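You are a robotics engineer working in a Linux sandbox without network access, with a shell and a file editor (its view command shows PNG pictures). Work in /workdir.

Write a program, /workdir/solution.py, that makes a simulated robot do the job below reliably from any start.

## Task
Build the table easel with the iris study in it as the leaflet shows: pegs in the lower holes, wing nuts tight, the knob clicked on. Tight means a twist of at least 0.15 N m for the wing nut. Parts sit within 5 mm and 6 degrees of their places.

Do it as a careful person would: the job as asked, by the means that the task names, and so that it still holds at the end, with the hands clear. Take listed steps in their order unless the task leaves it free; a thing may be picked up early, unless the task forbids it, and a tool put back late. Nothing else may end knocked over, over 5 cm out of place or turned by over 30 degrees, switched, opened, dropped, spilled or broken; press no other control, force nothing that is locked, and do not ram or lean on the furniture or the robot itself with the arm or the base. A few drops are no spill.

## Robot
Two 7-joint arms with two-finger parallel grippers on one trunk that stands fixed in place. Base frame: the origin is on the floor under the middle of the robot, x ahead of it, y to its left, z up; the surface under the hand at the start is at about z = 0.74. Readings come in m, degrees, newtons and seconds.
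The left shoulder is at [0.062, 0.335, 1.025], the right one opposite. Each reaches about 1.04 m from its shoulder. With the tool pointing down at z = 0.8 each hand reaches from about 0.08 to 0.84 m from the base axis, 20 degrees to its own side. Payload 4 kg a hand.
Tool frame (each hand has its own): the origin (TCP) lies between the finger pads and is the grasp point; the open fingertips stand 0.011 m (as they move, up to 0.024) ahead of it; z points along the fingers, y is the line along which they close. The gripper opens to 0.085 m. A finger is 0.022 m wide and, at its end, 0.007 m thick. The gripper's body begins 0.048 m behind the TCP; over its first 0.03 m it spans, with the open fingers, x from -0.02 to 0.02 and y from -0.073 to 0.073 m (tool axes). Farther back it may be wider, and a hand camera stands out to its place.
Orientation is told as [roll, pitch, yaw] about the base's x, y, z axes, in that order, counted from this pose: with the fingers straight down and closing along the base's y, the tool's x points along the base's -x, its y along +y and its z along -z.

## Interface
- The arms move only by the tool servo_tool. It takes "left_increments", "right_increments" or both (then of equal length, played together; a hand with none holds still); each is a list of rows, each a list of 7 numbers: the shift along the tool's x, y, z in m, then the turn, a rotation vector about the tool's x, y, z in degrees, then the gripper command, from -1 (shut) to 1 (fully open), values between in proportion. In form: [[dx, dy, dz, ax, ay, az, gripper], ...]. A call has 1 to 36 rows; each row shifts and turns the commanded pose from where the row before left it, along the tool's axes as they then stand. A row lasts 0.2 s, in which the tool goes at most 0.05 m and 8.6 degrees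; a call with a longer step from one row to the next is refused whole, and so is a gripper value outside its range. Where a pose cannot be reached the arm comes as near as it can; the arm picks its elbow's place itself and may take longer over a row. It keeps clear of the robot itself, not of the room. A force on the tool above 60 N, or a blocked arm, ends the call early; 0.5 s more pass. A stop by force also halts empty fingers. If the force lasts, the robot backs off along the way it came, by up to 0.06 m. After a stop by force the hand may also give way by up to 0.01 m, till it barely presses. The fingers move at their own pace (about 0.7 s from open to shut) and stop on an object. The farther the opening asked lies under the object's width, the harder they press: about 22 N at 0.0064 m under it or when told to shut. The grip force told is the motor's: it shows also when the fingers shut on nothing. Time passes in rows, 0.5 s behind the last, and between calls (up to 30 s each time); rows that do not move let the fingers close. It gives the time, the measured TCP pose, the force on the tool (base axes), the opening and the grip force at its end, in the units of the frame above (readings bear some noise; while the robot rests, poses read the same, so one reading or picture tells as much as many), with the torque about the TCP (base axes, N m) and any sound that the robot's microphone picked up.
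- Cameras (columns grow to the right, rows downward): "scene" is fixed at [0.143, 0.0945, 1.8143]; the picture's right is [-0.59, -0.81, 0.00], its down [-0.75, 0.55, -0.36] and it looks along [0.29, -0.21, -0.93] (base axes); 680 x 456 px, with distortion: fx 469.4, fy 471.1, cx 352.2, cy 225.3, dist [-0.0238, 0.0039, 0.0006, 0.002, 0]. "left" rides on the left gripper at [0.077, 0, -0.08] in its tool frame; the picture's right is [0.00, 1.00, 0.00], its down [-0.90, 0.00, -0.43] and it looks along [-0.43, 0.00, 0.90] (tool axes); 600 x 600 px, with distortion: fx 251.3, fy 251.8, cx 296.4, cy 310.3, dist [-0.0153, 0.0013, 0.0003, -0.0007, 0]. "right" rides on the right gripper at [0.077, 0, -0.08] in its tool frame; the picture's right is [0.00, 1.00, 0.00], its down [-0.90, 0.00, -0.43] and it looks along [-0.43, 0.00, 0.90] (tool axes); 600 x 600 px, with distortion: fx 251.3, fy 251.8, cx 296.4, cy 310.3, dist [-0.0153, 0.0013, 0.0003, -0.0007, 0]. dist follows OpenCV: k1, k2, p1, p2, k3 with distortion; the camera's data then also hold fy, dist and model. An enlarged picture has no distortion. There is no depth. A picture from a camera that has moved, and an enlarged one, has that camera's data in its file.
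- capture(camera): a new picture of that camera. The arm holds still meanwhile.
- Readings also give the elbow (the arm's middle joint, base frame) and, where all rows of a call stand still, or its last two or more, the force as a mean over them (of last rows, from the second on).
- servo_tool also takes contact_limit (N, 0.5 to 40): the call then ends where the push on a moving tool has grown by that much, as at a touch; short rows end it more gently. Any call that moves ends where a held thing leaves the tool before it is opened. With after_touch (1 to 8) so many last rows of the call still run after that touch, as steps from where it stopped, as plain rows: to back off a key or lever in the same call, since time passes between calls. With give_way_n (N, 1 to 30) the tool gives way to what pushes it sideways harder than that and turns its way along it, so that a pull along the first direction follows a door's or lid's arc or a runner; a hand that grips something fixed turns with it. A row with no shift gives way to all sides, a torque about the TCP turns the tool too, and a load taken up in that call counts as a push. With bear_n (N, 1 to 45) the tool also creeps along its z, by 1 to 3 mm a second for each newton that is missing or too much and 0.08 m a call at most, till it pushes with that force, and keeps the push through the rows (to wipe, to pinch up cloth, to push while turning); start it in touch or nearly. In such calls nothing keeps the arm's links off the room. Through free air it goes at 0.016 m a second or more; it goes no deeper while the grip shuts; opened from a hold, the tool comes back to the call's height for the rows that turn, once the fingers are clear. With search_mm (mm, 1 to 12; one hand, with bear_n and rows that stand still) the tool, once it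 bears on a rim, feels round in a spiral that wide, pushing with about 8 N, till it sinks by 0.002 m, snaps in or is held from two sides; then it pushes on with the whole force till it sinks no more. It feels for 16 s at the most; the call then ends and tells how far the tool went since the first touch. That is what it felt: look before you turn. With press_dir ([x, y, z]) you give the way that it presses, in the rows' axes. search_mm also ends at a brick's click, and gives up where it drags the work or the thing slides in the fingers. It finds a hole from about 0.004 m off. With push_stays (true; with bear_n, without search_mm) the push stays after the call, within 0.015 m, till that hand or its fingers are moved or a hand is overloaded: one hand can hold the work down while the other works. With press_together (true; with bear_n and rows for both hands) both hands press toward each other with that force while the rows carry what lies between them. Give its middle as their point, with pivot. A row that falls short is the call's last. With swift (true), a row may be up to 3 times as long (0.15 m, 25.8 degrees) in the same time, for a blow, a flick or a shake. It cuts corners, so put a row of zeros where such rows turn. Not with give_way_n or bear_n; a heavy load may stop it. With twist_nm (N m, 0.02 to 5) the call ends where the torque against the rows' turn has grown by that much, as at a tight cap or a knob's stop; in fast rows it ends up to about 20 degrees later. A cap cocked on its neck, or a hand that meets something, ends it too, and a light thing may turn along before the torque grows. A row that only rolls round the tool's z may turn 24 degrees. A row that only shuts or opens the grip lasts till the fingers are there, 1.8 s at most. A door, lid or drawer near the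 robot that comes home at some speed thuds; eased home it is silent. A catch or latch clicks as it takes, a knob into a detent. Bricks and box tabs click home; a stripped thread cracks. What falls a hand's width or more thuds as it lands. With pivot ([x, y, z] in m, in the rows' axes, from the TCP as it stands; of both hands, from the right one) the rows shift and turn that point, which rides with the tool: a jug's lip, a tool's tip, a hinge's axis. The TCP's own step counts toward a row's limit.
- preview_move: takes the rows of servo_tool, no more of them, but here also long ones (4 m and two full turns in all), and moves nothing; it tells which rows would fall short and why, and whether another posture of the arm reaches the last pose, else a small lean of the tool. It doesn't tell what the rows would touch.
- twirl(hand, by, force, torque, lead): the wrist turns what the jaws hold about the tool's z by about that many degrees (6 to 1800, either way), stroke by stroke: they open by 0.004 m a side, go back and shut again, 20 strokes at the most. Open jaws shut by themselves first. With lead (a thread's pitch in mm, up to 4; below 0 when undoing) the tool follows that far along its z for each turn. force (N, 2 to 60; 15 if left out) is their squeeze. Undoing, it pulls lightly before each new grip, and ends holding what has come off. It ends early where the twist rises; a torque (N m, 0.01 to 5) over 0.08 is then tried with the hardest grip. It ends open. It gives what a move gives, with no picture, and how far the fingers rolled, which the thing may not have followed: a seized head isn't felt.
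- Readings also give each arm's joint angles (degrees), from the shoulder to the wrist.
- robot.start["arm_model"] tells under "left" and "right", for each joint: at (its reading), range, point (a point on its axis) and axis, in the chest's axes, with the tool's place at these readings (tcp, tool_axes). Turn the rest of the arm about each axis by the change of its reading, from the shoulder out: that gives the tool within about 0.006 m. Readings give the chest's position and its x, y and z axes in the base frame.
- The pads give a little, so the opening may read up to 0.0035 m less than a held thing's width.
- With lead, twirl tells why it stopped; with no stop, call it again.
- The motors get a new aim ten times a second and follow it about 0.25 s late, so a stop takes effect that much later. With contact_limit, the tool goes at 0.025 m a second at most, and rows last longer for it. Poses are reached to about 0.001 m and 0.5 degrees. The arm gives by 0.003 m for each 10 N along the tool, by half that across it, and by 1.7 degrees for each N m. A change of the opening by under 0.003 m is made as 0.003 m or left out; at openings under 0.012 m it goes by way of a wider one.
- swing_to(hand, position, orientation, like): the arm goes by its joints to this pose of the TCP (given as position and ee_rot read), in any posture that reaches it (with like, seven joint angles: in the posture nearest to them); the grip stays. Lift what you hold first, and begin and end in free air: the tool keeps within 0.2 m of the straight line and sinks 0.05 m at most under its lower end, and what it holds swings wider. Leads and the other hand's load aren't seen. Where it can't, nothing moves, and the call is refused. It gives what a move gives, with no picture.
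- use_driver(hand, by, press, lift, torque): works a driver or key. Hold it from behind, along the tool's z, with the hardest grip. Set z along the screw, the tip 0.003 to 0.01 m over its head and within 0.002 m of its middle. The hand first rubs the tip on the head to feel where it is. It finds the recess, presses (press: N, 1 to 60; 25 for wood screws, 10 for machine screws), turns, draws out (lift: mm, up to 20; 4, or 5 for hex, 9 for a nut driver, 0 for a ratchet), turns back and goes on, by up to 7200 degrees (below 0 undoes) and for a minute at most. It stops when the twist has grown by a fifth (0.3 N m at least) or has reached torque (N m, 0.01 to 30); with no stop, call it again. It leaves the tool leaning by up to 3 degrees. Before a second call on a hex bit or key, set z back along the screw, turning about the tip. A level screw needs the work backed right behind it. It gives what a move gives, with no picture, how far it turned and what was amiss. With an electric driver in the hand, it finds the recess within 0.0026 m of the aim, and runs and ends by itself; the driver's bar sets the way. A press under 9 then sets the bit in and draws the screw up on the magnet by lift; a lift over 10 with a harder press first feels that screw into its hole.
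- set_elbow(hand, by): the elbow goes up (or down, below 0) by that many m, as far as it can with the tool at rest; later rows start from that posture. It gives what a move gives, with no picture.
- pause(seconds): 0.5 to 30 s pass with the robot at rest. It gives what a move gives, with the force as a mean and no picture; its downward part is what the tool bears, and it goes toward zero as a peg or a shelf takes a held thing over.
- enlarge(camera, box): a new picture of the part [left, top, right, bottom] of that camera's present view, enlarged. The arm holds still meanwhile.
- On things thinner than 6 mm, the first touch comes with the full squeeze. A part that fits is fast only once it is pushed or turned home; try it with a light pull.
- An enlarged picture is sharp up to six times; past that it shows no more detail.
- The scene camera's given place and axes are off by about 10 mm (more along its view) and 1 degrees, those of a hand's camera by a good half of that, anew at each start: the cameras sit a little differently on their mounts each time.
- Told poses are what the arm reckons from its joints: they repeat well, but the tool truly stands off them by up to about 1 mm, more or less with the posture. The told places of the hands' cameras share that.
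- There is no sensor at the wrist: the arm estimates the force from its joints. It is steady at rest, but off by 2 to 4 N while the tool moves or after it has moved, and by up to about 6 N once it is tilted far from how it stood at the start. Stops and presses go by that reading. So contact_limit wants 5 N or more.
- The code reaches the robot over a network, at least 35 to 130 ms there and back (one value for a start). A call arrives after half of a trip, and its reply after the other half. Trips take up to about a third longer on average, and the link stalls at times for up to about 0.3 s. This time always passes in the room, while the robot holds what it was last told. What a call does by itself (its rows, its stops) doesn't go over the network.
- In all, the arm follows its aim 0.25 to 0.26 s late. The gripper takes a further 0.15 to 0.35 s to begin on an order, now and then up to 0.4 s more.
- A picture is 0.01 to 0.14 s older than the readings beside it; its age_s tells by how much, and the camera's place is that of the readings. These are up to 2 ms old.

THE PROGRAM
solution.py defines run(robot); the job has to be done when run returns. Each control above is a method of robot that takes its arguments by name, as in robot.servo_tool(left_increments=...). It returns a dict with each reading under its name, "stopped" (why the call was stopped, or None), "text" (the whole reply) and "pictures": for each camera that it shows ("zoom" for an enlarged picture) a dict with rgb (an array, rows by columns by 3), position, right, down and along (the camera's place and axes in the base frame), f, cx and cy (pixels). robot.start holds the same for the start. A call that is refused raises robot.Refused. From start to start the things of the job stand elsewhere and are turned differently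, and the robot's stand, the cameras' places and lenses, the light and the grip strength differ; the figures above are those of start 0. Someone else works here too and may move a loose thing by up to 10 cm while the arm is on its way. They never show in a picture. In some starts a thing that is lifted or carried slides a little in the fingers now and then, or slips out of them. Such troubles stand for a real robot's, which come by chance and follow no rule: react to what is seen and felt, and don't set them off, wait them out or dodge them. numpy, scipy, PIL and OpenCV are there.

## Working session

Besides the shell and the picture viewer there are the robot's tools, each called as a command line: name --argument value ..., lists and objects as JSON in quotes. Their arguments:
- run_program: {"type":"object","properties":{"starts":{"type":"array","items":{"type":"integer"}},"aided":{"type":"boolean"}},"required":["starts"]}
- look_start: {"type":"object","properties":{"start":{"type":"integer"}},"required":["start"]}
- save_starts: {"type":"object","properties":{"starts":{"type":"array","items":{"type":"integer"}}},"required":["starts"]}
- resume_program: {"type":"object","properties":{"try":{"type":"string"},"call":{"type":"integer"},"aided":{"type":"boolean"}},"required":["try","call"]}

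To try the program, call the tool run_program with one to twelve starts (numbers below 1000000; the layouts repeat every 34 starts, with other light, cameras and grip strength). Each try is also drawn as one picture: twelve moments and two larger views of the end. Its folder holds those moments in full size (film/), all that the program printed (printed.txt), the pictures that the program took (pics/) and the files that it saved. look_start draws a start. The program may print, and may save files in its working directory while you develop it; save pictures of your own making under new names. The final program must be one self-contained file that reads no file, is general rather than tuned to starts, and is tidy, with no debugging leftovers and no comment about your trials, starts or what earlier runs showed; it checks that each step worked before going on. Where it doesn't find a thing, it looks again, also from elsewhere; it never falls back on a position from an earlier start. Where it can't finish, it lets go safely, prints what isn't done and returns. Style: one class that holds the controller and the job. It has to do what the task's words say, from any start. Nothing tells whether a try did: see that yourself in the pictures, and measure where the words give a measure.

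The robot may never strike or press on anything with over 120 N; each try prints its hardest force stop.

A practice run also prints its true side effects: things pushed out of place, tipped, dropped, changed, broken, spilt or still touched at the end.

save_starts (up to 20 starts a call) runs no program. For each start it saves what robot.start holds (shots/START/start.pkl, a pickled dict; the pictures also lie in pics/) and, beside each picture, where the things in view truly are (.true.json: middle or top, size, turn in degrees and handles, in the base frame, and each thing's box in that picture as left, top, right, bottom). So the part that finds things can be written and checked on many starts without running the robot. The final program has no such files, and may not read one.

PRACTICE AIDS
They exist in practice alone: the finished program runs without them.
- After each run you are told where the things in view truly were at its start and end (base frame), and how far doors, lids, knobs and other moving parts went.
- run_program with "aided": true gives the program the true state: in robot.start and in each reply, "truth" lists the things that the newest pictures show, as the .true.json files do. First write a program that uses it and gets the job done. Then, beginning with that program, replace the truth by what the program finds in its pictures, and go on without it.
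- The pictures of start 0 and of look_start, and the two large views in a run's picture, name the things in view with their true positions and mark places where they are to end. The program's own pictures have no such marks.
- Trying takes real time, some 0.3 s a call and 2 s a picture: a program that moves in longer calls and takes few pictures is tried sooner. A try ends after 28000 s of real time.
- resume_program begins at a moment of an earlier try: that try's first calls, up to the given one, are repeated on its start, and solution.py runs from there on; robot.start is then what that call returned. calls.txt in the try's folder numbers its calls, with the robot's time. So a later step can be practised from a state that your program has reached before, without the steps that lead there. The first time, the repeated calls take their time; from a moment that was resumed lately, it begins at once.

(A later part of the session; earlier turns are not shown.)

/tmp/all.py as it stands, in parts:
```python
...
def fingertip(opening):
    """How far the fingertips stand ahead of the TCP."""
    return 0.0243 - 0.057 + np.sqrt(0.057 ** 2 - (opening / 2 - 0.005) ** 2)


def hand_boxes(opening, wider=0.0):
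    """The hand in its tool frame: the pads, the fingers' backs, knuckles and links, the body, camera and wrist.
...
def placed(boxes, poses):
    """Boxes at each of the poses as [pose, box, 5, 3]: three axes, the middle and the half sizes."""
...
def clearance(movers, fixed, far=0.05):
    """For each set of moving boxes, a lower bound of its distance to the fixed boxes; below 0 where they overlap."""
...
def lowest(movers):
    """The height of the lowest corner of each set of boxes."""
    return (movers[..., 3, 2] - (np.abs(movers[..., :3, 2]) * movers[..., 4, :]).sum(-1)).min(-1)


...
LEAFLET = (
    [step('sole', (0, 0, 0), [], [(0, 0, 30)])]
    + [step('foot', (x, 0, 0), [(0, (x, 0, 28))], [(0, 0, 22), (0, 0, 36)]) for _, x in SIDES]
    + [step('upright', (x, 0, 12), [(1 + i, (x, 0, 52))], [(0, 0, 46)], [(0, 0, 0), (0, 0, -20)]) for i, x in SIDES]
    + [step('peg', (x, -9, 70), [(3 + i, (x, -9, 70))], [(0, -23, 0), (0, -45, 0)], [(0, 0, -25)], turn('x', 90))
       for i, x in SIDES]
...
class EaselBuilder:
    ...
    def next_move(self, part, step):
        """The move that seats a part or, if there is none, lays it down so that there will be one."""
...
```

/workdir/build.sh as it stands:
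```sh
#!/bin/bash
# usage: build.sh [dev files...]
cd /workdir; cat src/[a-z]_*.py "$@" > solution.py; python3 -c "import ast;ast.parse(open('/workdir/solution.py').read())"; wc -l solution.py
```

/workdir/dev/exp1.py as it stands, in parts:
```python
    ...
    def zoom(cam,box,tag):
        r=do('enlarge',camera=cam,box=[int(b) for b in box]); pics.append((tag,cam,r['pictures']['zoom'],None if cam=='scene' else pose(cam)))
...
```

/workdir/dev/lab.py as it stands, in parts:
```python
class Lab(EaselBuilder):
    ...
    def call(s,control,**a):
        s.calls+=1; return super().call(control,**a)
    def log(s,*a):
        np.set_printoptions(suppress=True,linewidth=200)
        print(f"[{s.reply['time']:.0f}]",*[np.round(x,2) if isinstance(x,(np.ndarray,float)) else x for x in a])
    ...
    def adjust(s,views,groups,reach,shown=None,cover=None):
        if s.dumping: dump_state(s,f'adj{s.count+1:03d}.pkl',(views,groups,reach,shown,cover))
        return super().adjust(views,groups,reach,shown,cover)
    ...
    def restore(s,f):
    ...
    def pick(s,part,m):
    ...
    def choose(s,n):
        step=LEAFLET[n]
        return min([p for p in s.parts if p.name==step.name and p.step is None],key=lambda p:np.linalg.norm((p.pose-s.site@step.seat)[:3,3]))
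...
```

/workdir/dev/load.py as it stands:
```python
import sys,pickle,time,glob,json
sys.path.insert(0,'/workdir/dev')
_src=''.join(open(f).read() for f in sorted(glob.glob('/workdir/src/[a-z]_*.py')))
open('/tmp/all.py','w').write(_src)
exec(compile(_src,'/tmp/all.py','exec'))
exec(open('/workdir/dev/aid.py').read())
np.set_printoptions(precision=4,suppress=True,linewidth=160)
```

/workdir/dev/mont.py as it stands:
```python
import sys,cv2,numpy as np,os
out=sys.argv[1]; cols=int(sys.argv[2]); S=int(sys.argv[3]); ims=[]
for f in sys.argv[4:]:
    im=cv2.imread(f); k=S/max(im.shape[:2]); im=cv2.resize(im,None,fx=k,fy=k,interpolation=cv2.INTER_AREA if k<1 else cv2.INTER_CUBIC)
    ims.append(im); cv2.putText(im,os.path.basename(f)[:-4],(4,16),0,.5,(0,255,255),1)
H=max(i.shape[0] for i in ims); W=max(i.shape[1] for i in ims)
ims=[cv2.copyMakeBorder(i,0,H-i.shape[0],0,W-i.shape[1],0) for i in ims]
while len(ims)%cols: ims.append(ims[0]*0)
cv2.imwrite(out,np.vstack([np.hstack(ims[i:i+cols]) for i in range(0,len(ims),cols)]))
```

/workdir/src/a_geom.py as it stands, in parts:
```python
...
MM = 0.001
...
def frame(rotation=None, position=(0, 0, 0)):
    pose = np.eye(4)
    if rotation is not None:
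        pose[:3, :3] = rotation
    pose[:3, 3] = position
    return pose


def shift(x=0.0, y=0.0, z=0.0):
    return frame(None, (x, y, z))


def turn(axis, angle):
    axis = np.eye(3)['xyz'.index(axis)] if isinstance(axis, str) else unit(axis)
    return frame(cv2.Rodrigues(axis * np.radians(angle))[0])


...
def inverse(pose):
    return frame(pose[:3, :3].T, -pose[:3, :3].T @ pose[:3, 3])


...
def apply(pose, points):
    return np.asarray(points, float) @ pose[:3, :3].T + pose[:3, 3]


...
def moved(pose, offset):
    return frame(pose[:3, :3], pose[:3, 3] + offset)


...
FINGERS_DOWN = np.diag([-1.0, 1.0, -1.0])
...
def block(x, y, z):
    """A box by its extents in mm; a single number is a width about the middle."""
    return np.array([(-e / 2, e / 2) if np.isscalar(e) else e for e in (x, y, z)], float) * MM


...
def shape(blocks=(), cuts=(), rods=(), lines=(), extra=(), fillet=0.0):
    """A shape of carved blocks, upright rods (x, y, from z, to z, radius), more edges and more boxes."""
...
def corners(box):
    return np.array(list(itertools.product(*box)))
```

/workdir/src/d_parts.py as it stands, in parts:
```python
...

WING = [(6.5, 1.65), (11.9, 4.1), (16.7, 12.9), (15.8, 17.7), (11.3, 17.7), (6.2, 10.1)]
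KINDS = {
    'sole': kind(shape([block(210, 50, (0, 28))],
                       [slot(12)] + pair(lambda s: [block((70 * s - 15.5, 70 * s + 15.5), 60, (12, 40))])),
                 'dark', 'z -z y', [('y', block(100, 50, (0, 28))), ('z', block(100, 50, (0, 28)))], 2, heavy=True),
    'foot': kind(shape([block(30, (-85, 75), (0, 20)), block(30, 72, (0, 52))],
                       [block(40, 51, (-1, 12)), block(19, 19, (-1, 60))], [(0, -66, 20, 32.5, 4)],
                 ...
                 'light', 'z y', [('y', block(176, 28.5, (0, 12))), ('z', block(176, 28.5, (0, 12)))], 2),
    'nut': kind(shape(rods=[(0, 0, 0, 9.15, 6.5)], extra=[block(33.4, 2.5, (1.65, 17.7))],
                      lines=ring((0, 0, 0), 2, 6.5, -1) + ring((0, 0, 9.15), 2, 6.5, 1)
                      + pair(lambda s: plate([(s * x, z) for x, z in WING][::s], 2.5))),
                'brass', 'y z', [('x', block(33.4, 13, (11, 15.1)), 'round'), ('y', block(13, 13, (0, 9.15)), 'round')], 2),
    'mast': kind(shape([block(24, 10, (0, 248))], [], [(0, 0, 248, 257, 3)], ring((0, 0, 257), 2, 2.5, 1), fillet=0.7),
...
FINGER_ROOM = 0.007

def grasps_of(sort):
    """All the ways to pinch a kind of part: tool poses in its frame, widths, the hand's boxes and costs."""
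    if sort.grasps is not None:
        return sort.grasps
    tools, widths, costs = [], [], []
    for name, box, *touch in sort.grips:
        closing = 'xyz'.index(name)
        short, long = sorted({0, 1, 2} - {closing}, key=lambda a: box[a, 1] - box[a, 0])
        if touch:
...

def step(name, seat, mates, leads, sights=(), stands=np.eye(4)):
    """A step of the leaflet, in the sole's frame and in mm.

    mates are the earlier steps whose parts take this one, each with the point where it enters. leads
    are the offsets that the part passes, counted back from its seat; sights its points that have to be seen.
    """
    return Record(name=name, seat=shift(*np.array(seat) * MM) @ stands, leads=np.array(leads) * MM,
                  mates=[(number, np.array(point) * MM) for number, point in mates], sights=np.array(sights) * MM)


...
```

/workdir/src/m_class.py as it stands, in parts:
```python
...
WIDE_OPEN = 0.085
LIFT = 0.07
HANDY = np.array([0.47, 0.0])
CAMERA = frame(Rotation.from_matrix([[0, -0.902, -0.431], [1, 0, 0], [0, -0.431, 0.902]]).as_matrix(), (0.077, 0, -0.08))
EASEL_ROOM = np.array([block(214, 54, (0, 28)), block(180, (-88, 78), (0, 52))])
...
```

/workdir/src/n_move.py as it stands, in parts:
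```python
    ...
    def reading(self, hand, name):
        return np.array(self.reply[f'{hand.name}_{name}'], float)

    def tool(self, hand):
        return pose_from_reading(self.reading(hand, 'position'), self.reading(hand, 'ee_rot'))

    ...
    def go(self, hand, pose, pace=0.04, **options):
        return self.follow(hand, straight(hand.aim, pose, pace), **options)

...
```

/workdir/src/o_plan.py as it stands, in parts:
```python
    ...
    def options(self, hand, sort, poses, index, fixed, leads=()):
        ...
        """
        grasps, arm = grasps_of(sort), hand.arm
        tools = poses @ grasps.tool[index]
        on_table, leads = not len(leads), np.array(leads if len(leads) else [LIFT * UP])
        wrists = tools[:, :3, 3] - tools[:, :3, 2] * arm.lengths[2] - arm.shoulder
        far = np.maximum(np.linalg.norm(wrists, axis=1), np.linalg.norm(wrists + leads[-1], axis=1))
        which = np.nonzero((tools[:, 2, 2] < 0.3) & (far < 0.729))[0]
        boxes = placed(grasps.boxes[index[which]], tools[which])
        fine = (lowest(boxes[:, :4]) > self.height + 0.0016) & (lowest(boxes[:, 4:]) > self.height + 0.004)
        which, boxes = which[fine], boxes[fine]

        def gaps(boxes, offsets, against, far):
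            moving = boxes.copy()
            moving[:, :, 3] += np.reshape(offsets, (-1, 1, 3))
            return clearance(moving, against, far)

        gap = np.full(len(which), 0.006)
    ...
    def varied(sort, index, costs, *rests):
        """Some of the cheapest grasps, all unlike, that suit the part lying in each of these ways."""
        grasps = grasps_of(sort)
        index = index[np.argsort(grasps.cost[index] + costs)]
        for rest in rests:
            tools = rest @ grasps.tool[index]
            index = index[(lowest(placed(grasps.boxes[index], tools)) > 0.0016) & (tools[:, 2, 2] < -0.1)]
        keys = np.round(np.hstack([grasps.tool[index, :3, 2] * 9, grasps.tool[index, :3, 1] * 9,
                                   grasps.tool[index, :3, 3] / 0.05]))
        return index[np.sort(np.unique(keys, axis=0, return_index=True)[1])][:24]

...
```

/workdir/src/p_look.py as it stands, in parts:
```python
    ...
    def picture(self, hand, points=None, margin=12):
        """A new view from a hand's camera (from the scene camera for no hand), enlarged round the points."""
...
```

View /tmp/m.png

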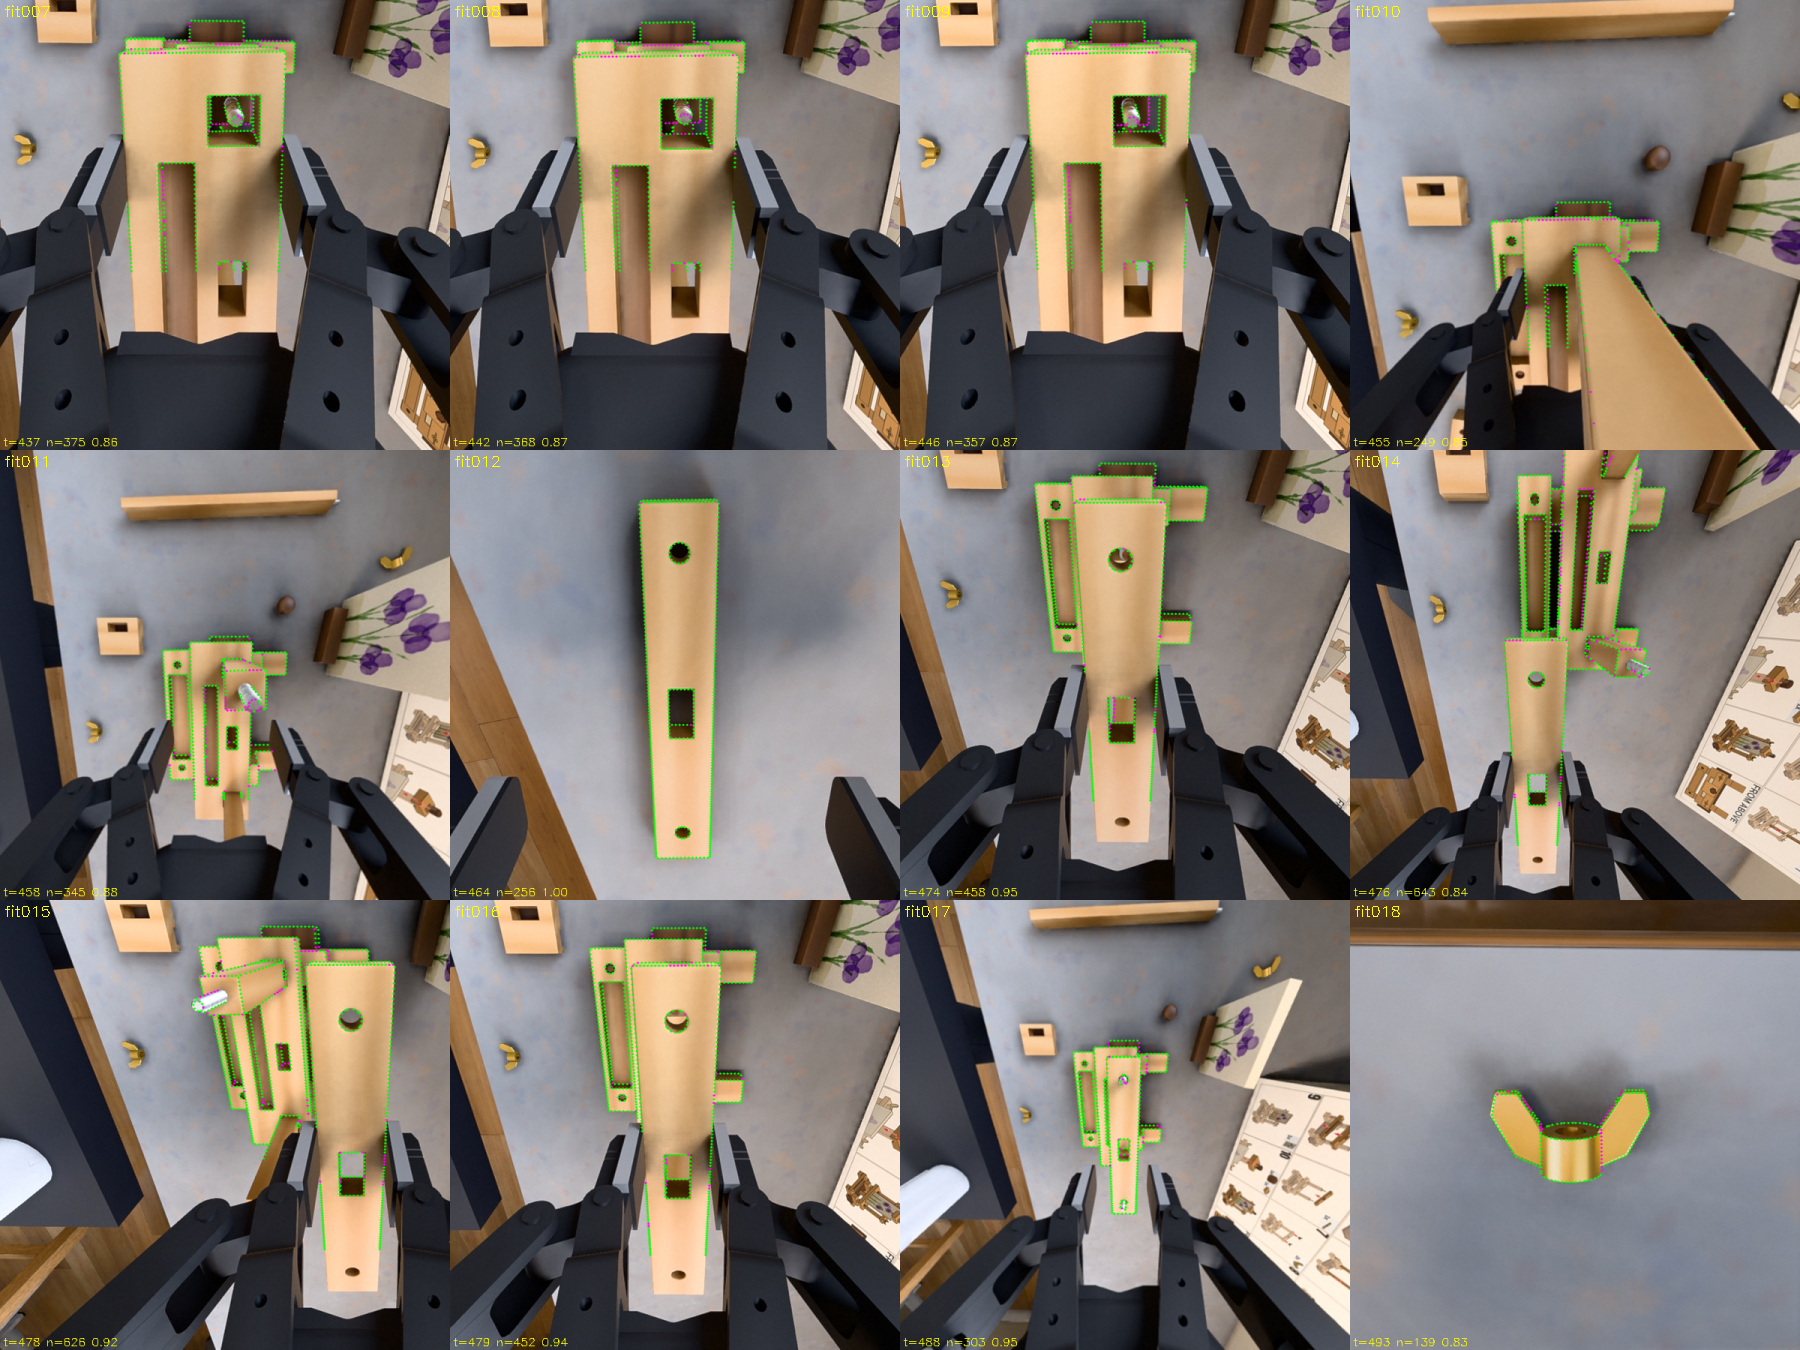

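```bash
cd /workdir && tail -8 runs/023_start0/calls.txt; cat > dev/t1.py <<'E'

def run(robot):
    s=Lab(robot); s.restore((23,315)); s.dumping=False
    p=s.choose(10); m=s.next_move(p,LEAFLET[10]); h=m.hand
    s.pick(p,m)
    def see(tag):
        p.pose=s.tool(h)@h.hold
        v=s.picture(h,apply(p.pose,corners(p.sort.form.bounds)),25); p.pose=v.tool@h.hold
        r=s.adjust([v],[([p],v.tool@shift(*apply(h.hold,[0,0,.013])),(1.5,.4,1.5,3,8,3))],.002)
        h.hold=inverse(v.tool)@r.poses[id(p)]
        s.log(tag,r.numbers*1e3,r.share,float(s.reading(h,'opening'))*1e3)
    see('lifted')
    for i in range(3):
        s.call('pause',seconds=4); see('pause')
    for i in range(4):
        st=s.go(h,moved(h.aim,np.array([.0,.15*(-1)**i,0]))); see(f'moved {st}')
    for i in range(4):
        st=s.go(h,h.aim@turn('z',60*(-1)**i)); see(f'turned {st}')
E
./build.sh dev/aid.py dev/lab.py dev/t1.py
```

```text
317 492.9 s enlarge
318 494.6 s servo_tool
319 496.2 s servo_tool
320 497.6 s servo_tool
321 499.3 s servo_tool
322 500.8 s servo_tool
323 505.4 s swing_to
324 506.5 s servo_tool
1459 solution.py
```

resume_program --try "023_start0" --call 315

```text
start 0: the program ran to its end; ended at 533 s after 29 calls; force stops 0; side effects: easel nut1 on the floor; picture: runs/024_start0/film.png
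truly, at the start (base frame, m): weighted easel sole middle [0.485, -0.125, 0.754], turned -90.0 degrees; easel foot middle [0.414, 0.034, 0.766], turned 82.0 degrees; easel upright middle [0.514, 0.099, 0.749], turned -90.0 degrees; ledge peg middle [0.286, -0.081, 0.747], turned -109.0 degrees; easel foot middle [0.636, -0.227, 0.766], turned -174.0 degrees; easel upright middle [0.473, -0.322, 0.749], turned -108.0 degrees; ledge peg middle [0.331, -0.154, 0.747], turned -92.0 degrees; picture ledge middle [0.597, -0.527, 0.748], turned -55.0 degrees; top rail middle [0.325, -0.37, 0.746], turned 79.0 degrees; easel mast middle [0.487, 0.135, 0.752], turned -178.0 degrees; iris study middle [0.635, -0.021, 0.819], turned -99.0 degrees; picture clamp middle [0.386, -0.092, 0.749], turned -3.0 degrees; brush trough middle [0.468, 0.185, 0.748], turned 178.0 degrees; wing nut middle [0.553, -0.205, 0.746], turned -150.0 degrees; wing nut middle [0.286, -0.156, 0.746], turned -89.0 degrees; mast knob middle [0.42, -0.214, 0.748], turned -109.0 degrees
truly, at the end (base frame, m): weighted easel sole middle [0.486, -0.125, 0.754], turned -90.0 degrees; easel foot middle [0.481, -0.054, 0.766], turned -90.0 degrees; easel upright middle [0.486, -0.054, 0.852], turned -90.0 degrees; easel foot middle [0.482, -0.194, 0.766], turned -90.0 degrees; easel upright middle [0.487, -0.194, 0.852], turned -90.0 degrees; ledge peg middle [0.475, -0.054, 0.809], turned -90.0 degrees; picture ledge middle [0.475, -0.124, 0.824], turned -90.0 degrees; top rail middle [0.487, -0.124, 0.936], turned 91.0 degrees; easel mast middle [0.487, 0.135, 0.752], turned -178.0 degrees; iris study middle [0.635, -0.021, 0.819], turned -99.0 degrees; picture clamp middle [0.34, -0.019, 0.749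], turned 0.0 degrees; brush trough middle [0.42, -0.125, 0.768], turned 91.0 degrees; wing nut middle [0.699, 0.079, 0.746], turned -160.0 degrees; mast knob middle [0.559, 0.022, 0.748], turned -80.0 degrees; picture rack middle [0.635, -0.021, 0.752], turned -99.0 degrees
resumed keys ['stopped', 'text', 'time', 'chest position', 'chest axes', 'taken', 'pictures', 'arm_model']
[493] look nut [ 0.53 -2.07  0.05  2.08] 139 0.83
[498] grip pos [ 292.4 -156.1  772.9] F [ 0.3 -0.1 13.8] T [ 0.08 -0.08  0.  ] open 10.4 22.0 []
[499] lifted pos [ 290.3 -157.8  837.9] F [-0.3 -1.4  0.5] T [ 0.27  0.05 -0.02] open 0.0 13.1 ['stopped in row 5 (right hand): the held thing left the tool; the commanded pose is now the measured one']
[499] lifted [0. 0. 0. 0. 0. 0.] 0.0 0.0
[504] pause [0. 0. 0. 0. 0. 0.] 0.0 0.0
[509] pause [0. 0. 0. 0. 0. 0.] 0.0 0.0
[514] pause [0. 0. 0. 0. 0. 0.] 0.0 0.0
[515] moved None [0. 0. 0. 0. 0. 0.] 0.0 0.0
[518] moved None [0. 0. 0. 0. 0. 0.] 0.0 0.0
[520] moved None [0. 0. 0. 0. 0. 0.] 0.0 0.0
[522] moved None [0. 0. 0. 0. 0. 0.] 0.0 0.0
[526] turned None [0. 0. 0. 0. 0. 0.] 0.0 0.0
[528] turned None [0. 0. 0. 0. 0. 0.] 0.0 0.0
[530] turned None [0. 0. 0. 0. 0. 0.] 0.0 0.0
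[533] turned None [0. 0. 0. 0. 0. 0.] 0.0 0.0
```

```bash
cd /workdir && python3 dev/mont.py /tmp/m.png 4 400 $(ls runs/024_start0/fit*.png | head -12)
```

```text
(no output)
```

View /tmp/m.png

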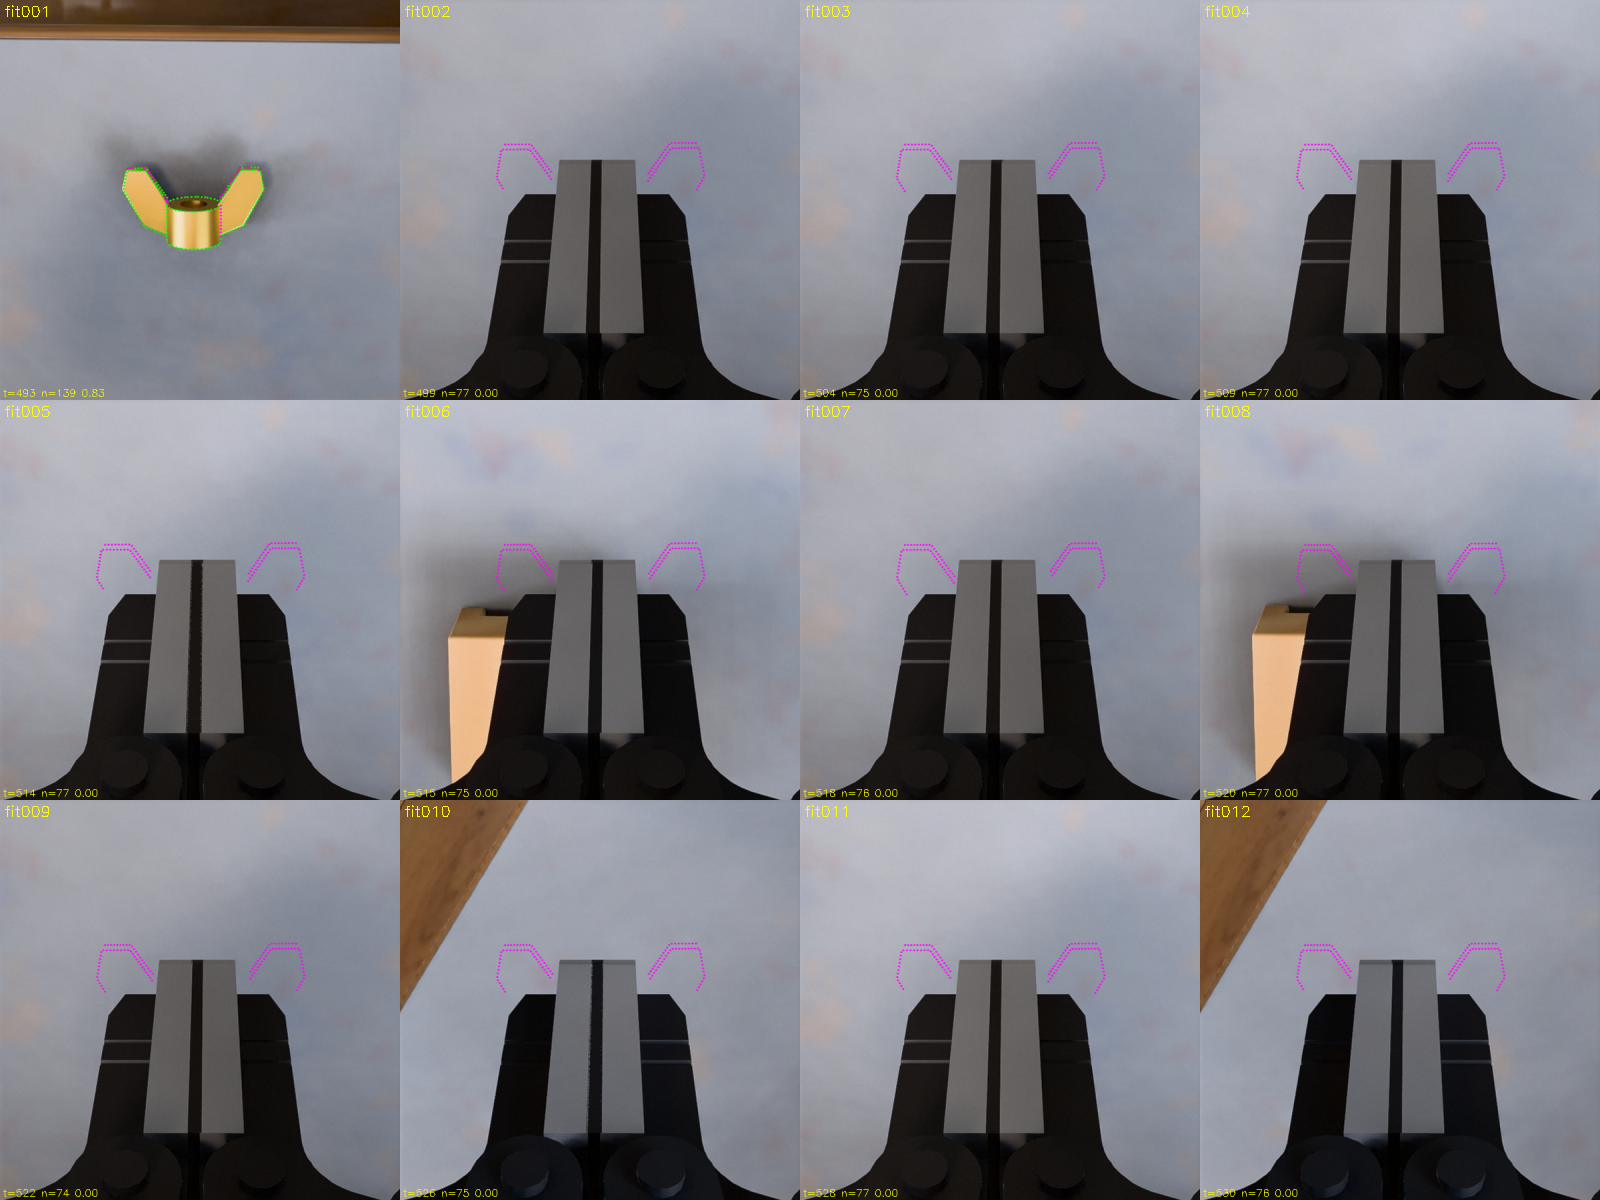

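```bash
cd /workdir && python3 - <<'E'
import json
for s in (0,1,5):
  for k in json.load(open(f'shots/{s}/pics/000_scene.true.json'))['things']:
    if k['name'] in('wing nut','mast knob','ledge peg'): print(k)
E
ls runs/024_start0/pics | head -4; python3 -c "
import cv2,glob
a=cv2.imread(sorted(glob.glob('/workdir/runs/024_start0/pics/*zoom.png'))[0])[200:420,150:430]
b=cv2.imread(sorted(glob.glob('/workdir/runs/023_start0/pics/*zoom.png'))[-1])[150:370,150:430]
cv2.imwrite('/tmp/m.png',cv2.resize(cv2.hconcat([a,b]),None,fx=2.5,fy=2.5,interpolation=cv2.INTER_CUBIC))"
```

```text
{'name': 'ledge peg', 'centre': [0.286, -0.081, 0.747], 'size': [0.014, 0.014, 0.037], 'yaw': -109.0, 'tilt': 90, 'foot_top_z': [0.738, 0.755], 'box': [373, 303, 382, 320]}
{'name': 'ledge peg', 'centre': [0.331, -0.154, 0.747], 'size': [0.014, 0.014, 0.037], 'yaw': -92.0, 'tilt': 90, 'foot_top_z': [0.738, 0.755], 'box': [385, 271, 397, 285]}
{'name': 'wing nut', 'centre': [0.553, -0.205, 0.746], 'size': [0.034, 0.013, 0.018], 'yaw': -150.0, 'tilt': 90, 'foot_top_z': [0.74, 0.753], 'box': [345, 190, 358, 200]}
{'name': 'wing nut', 'centre': [0.286, -0.156, 0.746], 'size': [0.034, 0.013, 0.018], 'yaw': -89.0, 'tilt': 90, 'foot_top_z': [0.74, 0.753], 'box': [397, 288, 410, 300]}
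{'name': 'mast knob', 'centre': [0.42, -0.214, 0.748], 'size': [0.022, 0.022, 0.016], 'yaw': -109.0, 'tilt': 0, 'foot_top_z': [0.74, 0.756], 'box': [383, 229, 392, 239]}
{'name': 'ledge peg', 'centre': [0.487, -0.183, 0.747], 'size': [0.014, 0.014, 0.037], 'yaw': -22.0, 'tilt': 90, 'foot_top_z': [0.738, 0.755], 'box': [350, 276, 362, 291]}
{'name': 'ledge peg', 'centre': [0.633, -0.25, 0.747], 'size': [0.014, 0.014, 0.037], 'yaw': -54.0, 'tilt': 90, 'foot_top_z': [0.738, 0.755], 'box': [406, 241, 412, 256]}
{'name': 'wing nut', 'centre': [0.358, -0.067, 0.746], 'size': [0.034, 0.013, 0.018], 'yaw': 119.0, 'tilt': 90, 'foot_top_z': [0.74, 0.753], 'box': [283, 298, 296, 306]}
{'name': 'wing nut', 'centre': [0.656, -0.031, 0.746], 'size': [0.034, 0.013, 0.018], 'yaw': 155.0, 'tilt': 90, 'foot_top_z': [0.74, 0.753], 'box': [335, 190, 346, 200]}
{'name': 'mast knob', 'centre': [0.294, -0.016, 0.748], 'size': [0.022, 0.022, 0.016], 'yaw': 111.0, 'tilt': 0, 'foot_top_z': [0.74, 0.756], 'box': [253, 307, 263, 317]}
{'name': 'ledge peg', 'centre': [0.434, -0.096, 0.747], 'size': [0.014, 0.014, 0.037], 'yaw': -16.0, 'tilt': 90, 'foot_top_z': [0.738, 0.755], 'box': [348, 313, 364, 324]}
{'name': 'ledge peg', 'centre': [0.509, -0.134, 0.747], 'size': [0.014, 0.014, 0.037], 'yaw': -46.0, 'tilt': 90, 'foot_top_z': [0.738, 0.755], 'box': [371, 283, 383, 297]}
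{'name': 'wing nut', 'centre': [0.535, -0.043, 0.746], 'size': [0.034, 0.013, 0.018], 'yaw': 8.0, 'tilt': 90, 'foot_top_z': [0.74, 0.753], 'box': [337, 268, 345, 281]}
{'name': 'wing nut', 'centre': [0.701, -0.185, 0.746], 'size': [0.034, 0.013, 0.018], 'yaw': 133.0, 'tilt': 90, 'foot_top_z': [0.74, 0.753]}
{'name': 'mast knob', 'centre': [0.388, -0.004, 0.748], 'size': [0.022, 0.022, 0.016], 'yaw': -155.0, 'tilt': 0, 'foot_top_z': [0.74, 0.756], 'box': [310, 325, 319, 336]}
363_right.json
363_right.png
365_zoom.json
365_zoom.png
```

View /tmp/m.png

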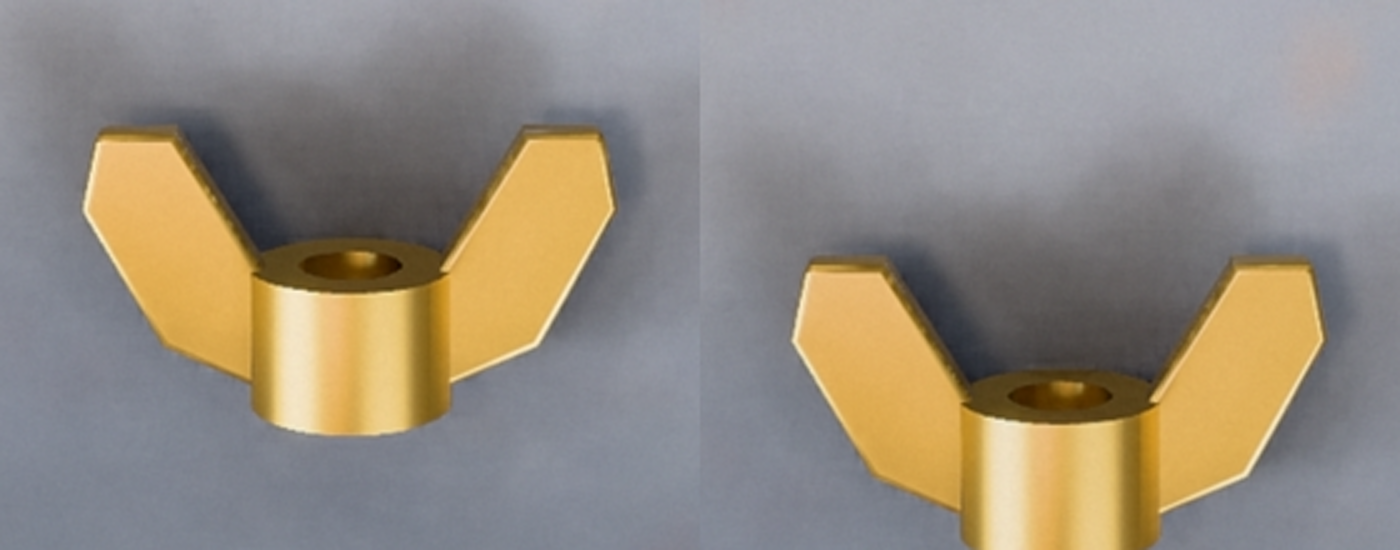

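```bash
cd /workdir && python3 - <<'E'
s=open('src/d_parts.py').read()
s=s.replace("""'brass', 'y z', [('x', block(33.4, 13, (11, 15.1)), 'round'), ('y', block(13, 13, (0, 9.15)), 'round')], 2),""","""'brass', 'y z', [], 2),""")
s=s.replace("WING = [(6.5, 1.65), (11.9, 4.1), (16.7, 12.9), (15.8, 17.7), (11.3, 17.7), (6.2, 10.1)]","WING = [(6.5, 1.65), (11.9, 4.1), (16.8, 12.9), (15.9, 17.8), (11.3, 17.8), (6.2, 10.1)]")
s=s.replace("extra=[block(33.4, 2.5, (1.65, 17.7))]","extra=[block(33.8, 2.5, (1.65, 17.8))]")
old=s[s.index("def grasps_of(sort):"):s.index("def step(name")]
new='''def block_pinches(sort):
    """Yields the pinches of a part's grips: the pose of the fingertips' middle, the width and the cost."""
    for name, box, *touch in sort.grips:
        closing = 'xyz'.index(name)
        short, long = sorted({0, 1, 2} - {closing}, key=lambda a: box[a, 1] - box[a, 0])
        if touch:
            short, long = 1 - closing, 2
        size = box[:, 1] - box[:, 0]
        spots = np.tile(box.mean(1), (int(size[long] / 0.002) + 1, 1 if touch else int(size[short] / 0.002) + 1, 1))
        spots[..., long] += np.linspace(-0.48, 0.48, spots.shape[0])[:, None] * size[long]
        spots[..., short] += 0 if touch else np.linspace(-0.45, 0.45, spots.shape[1]) * size[short]
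        spots = spots.reshape(-1, 3)
        full = min(len(spots), 11 if touch else 110)
        pace, brim = np.clip(size[long] / 8, 0.0015, 0.012), 0.002 if touch else 0.0
        for angle in np.radians(np.arange(0, 360, 15)):
            z = np.cos(angle) * np.eye(3)[long] + np.sin(angle) * np.eye(3)[short]
            rotation = np.stack([np.cross(np.eye(3)[closing], z), np.eye(3)[closing], z], 1)
            depths = [np.sign(z[short]) * (size[short] / 2 - spare - 0.011 * abs(z[long]))
                      for spare in (0.0022, 0.006, 0.013, 0.022)] if abs(z[short]) > 0.01 else [0.0]
            for depth, along in itertools.product(depths, np.arange(-size[long] / 2 - 0.006, size[long] / 2 + 0.01, pace)):
                tip = box.mean(1) + depth * np.eye(3)[short] + along * np.eye(3)[long]
                seen = (spots - tip) @ rotation
                held = spots[(np.abs(seen[:, 0]) < 0.011 - brim) & (seen[:, 2] < -brim) & (seen[:, 2] > -0.034)]
                if len(held) >= max(0.45 * min(full, 60), 3):
                    lever = np.linalg.norm(np.delete(held.mean(0) - sort.form.middle, closing))
                    yield (frame(rotation, tip), size[closing],
                           2 * (1 - min(len(held) / full, 1)) + (lever / (0.012 if sort.heavy else 0.09)) ** 2)


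def nut_pinches():
    """Yields the pinches of a wing nut: its boss from above, and its wing tips with the pads near the table."""
    yield frame(FINGERS_DOWN, (0, 0, 0.0027)), 0.013, 0.0
    for slant, corner, cost in ((0, 23.9, 0.0), (45, 14.8, 0.6), (50, 14.2, 0.3), (55, 13.7, 0.0), (60, 13.0, 0.0)):
        z = -np.array([0, np.cos(np.radians(slant)), np.sin(np.radians(slant))])
        x = np.cross((1, 0, 0), z)
        pinch = frame(np.stack([x, (1, 0, 0), z], 1), np.array([0, -5.6, corner]) * MM + 0.011 * x)
        yield pinch, 0.034, cost
        yield turn('z', 180) @ pinch, 0.034, cost


def grasps_of(sort):
    """All the ways to pinch a kind of part: tool poses in its frame, widths, the hand's boxes and costs."""
    if sort.grasps is not None:
        return sort.grasps
    found = [(pinch @ shift(0, 0, -fingertip(width)) @ turn('z', flip), width, cost)
             for pinch, width, cost in (block_pinches(sort) if sort.grips else nut_pinches()) for flip in (0, 180)]
    tools, widths, costs = map(np.array, zip(*found))
    boxes = np.array([hand_boxes(w, FINGER_ROOM) for w in np.unique(widths)])[np.unique(widths, return_inverse=True)[1]]
    fine = (costs < 4) & (clearance(placed(boxes, tools), placed(sort.form.hull, np.eye(4))[0], 0.001) > -0.0003)
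    fine = np.nonzero(fine)[0][np.argsort(costs[fine], kind='stable')]
    copies = sort.alike[:max(len(sort.alike) // 2, 1)]
    index = np.repeat(fine, len(copies))
    sort.grasps = Record(tool=(copies @ tools[fine, None]).reshape(-1, 4, 4), width=widths[index],
                         boxes=boxes[index], cost=costs[index])
    return sort.grasps


'''
s=s.replace(old,new); open('src/d_parts.py','w').write(s)
s=open('src/o_plan.py').read()
s=s.replace("(lowest(boxes[:, :4]) > self.height + 0.0016)","(lowest(boxes[:, :4]) > self.height + FLOOR_ROOM)")
s=s.replace("(lowest(placed(grasps.boxes[index], tools)) > 0.0016)","(lowest(placed(grasps.boxes[index], tools)) > FLOOR_ROOM)")
open('src/o_plan.py','w').write(s)
s=open('src/m_class.py').read()
s=s.replace("LIFT = 0.07\n","LIFT = 0.07\nFLOOR_ROOM = 0.0007\n")
open('src/m_class.py','w').write(s)
E
cat > /tmp/a.py <<'E'
exec(open('/workdir/dev/load.py').read())
g=grasps_of(KINDS['nut'])
for T,w,b,c in zip(g.tool,g.width,g.boxes,g.cost):
    print(T[:3,2].round(2),T[:3,3]*1e3,w,[np.round(lowest(placed(b[:4],r@T))*1e3,1).tolist()+np.round(lowest(placed(b[4:],r@T))*1e3,1).tolist() for r in KINDS['nut'].rests])
for k in KINDS: print(k,len(grasps_of(KINDS[k]).cost))
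E
python3 /tmp/a.py
```

```text
[ 0.  0. -1.] [ 0.      0.     26.9803] 0.013 [[-17.5, -65.9], [2.7, 40.7]]
[ 0.  0. -1.] [ 0.      0.     26.9803] 0.013 [[-17.5, -65.9], [2.7, 40.7]]
[ 0. -1.  0.] [ 0.     17.4225 12.9   ] 0.034 [[0.9, 38.9], [1.9, -92.1]]
[ 0. -1.  0.] [ 0.     17.4225 12.9   ] 0.034 [[0.9, 38.9], [1.9, -46.1]]
[0. 1. 0.] [ -0.     -17.4225  12.9   ] 0.034 [[-26.8, -375.9], [1.9, -92.1]]
[0. 1. 0.] [ -0.     -17.4225  12.9   ] 0.034 [[-26.8, -375.9], [1.9, -46.1]]
[ 0.   -0.57 -0.82] [ 0.     16.6159 26.2496] 0.034 [[0.9, 15.3], [1.1, 27.0]]
[ 0.   -0.57 -0.82] [ 0.     16.6159 26.2496] 0.034 [[0.9, -19.3], [1.1, 27.0]]
[ 0.    0.57 -0.82] [ -0.     -16.6159  26.2496] 0.034 [[-28.2, -264.5], [1.1, 27.0]]
[ 0.    0.57 -0.82] [ -0.     -16.6159  26.2496] 0.034 [[-28.2, -264.5], [1.1, 27.0]]
[ 0.   -0.5  -0.87] [ 0.     15.4375 27.4381] 0.034 [[0.9, 10.8], [2.0, 30.4]]
[ 0.   -0.5  -0.87] [ 0.     15.4375 27.4381] 0.034 [[0.9, -31.0], [2.0, 30.4]]
[ 0.    0.5  -0.87] [ -0.     -15.4375  27.4381] 0.034 [[-26.4, -239.1], [2.0, 30.4]]
[ 0.    0.5  -0.87] [ -0.     -15.4375  27.4381] 0.034 [[-26.4, -239.1], [2.0, 30.4]]
[ 0.   -0.64 -0.77] [ 0.     17.6251 24.7656] 0.034 [[0.9, 18.4], [0.1, 15.5]]
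[ 0.   -0.64 -0.77] [ 0.     17.6251 24.7656] 0.034 [[0.9, -7.5], [0.1, 23.4]]
[ 0.    0.64 -0.77] [ -0.     -17.6251  24.7656] 0.034 [[-29.7, -287.9], [0.1, 15.5]]
[ 0.    0.64 -0.77] [ -0.     -17.6251  24.7656] 0.034 [[-29.7, -287.9], [0.1, 23.4]]
[ 0.   -0.71 -0.71] [ 0.     18.4576 23.3012] 0.034 [[0.9, 21.4], [-0.8, 2.8]]
[ 0.   -0.71 -0.71] [ 0.     18.4576 23.3012] 0.034 [[0.9, 4.5], [-0.8, 19.7]]
[ 0.    0.71 -0.71] [ -0.     -18.4576  23.3012] 0.034 [[-30.9, -308.9], [-0.8, 2.8]]
[ 0.    0.71 -0.71] [ -0.     -18.4576  23.3012] 0.034 [[-30.9, -308.9], [-0.8, 19.7]]
sole 682
foot 1867
upright 2108
peg 708
trough 3038
ledge 2700
rail 2160
nut 22
mast 2228
study 665
clamp 3312
knob 3384
```

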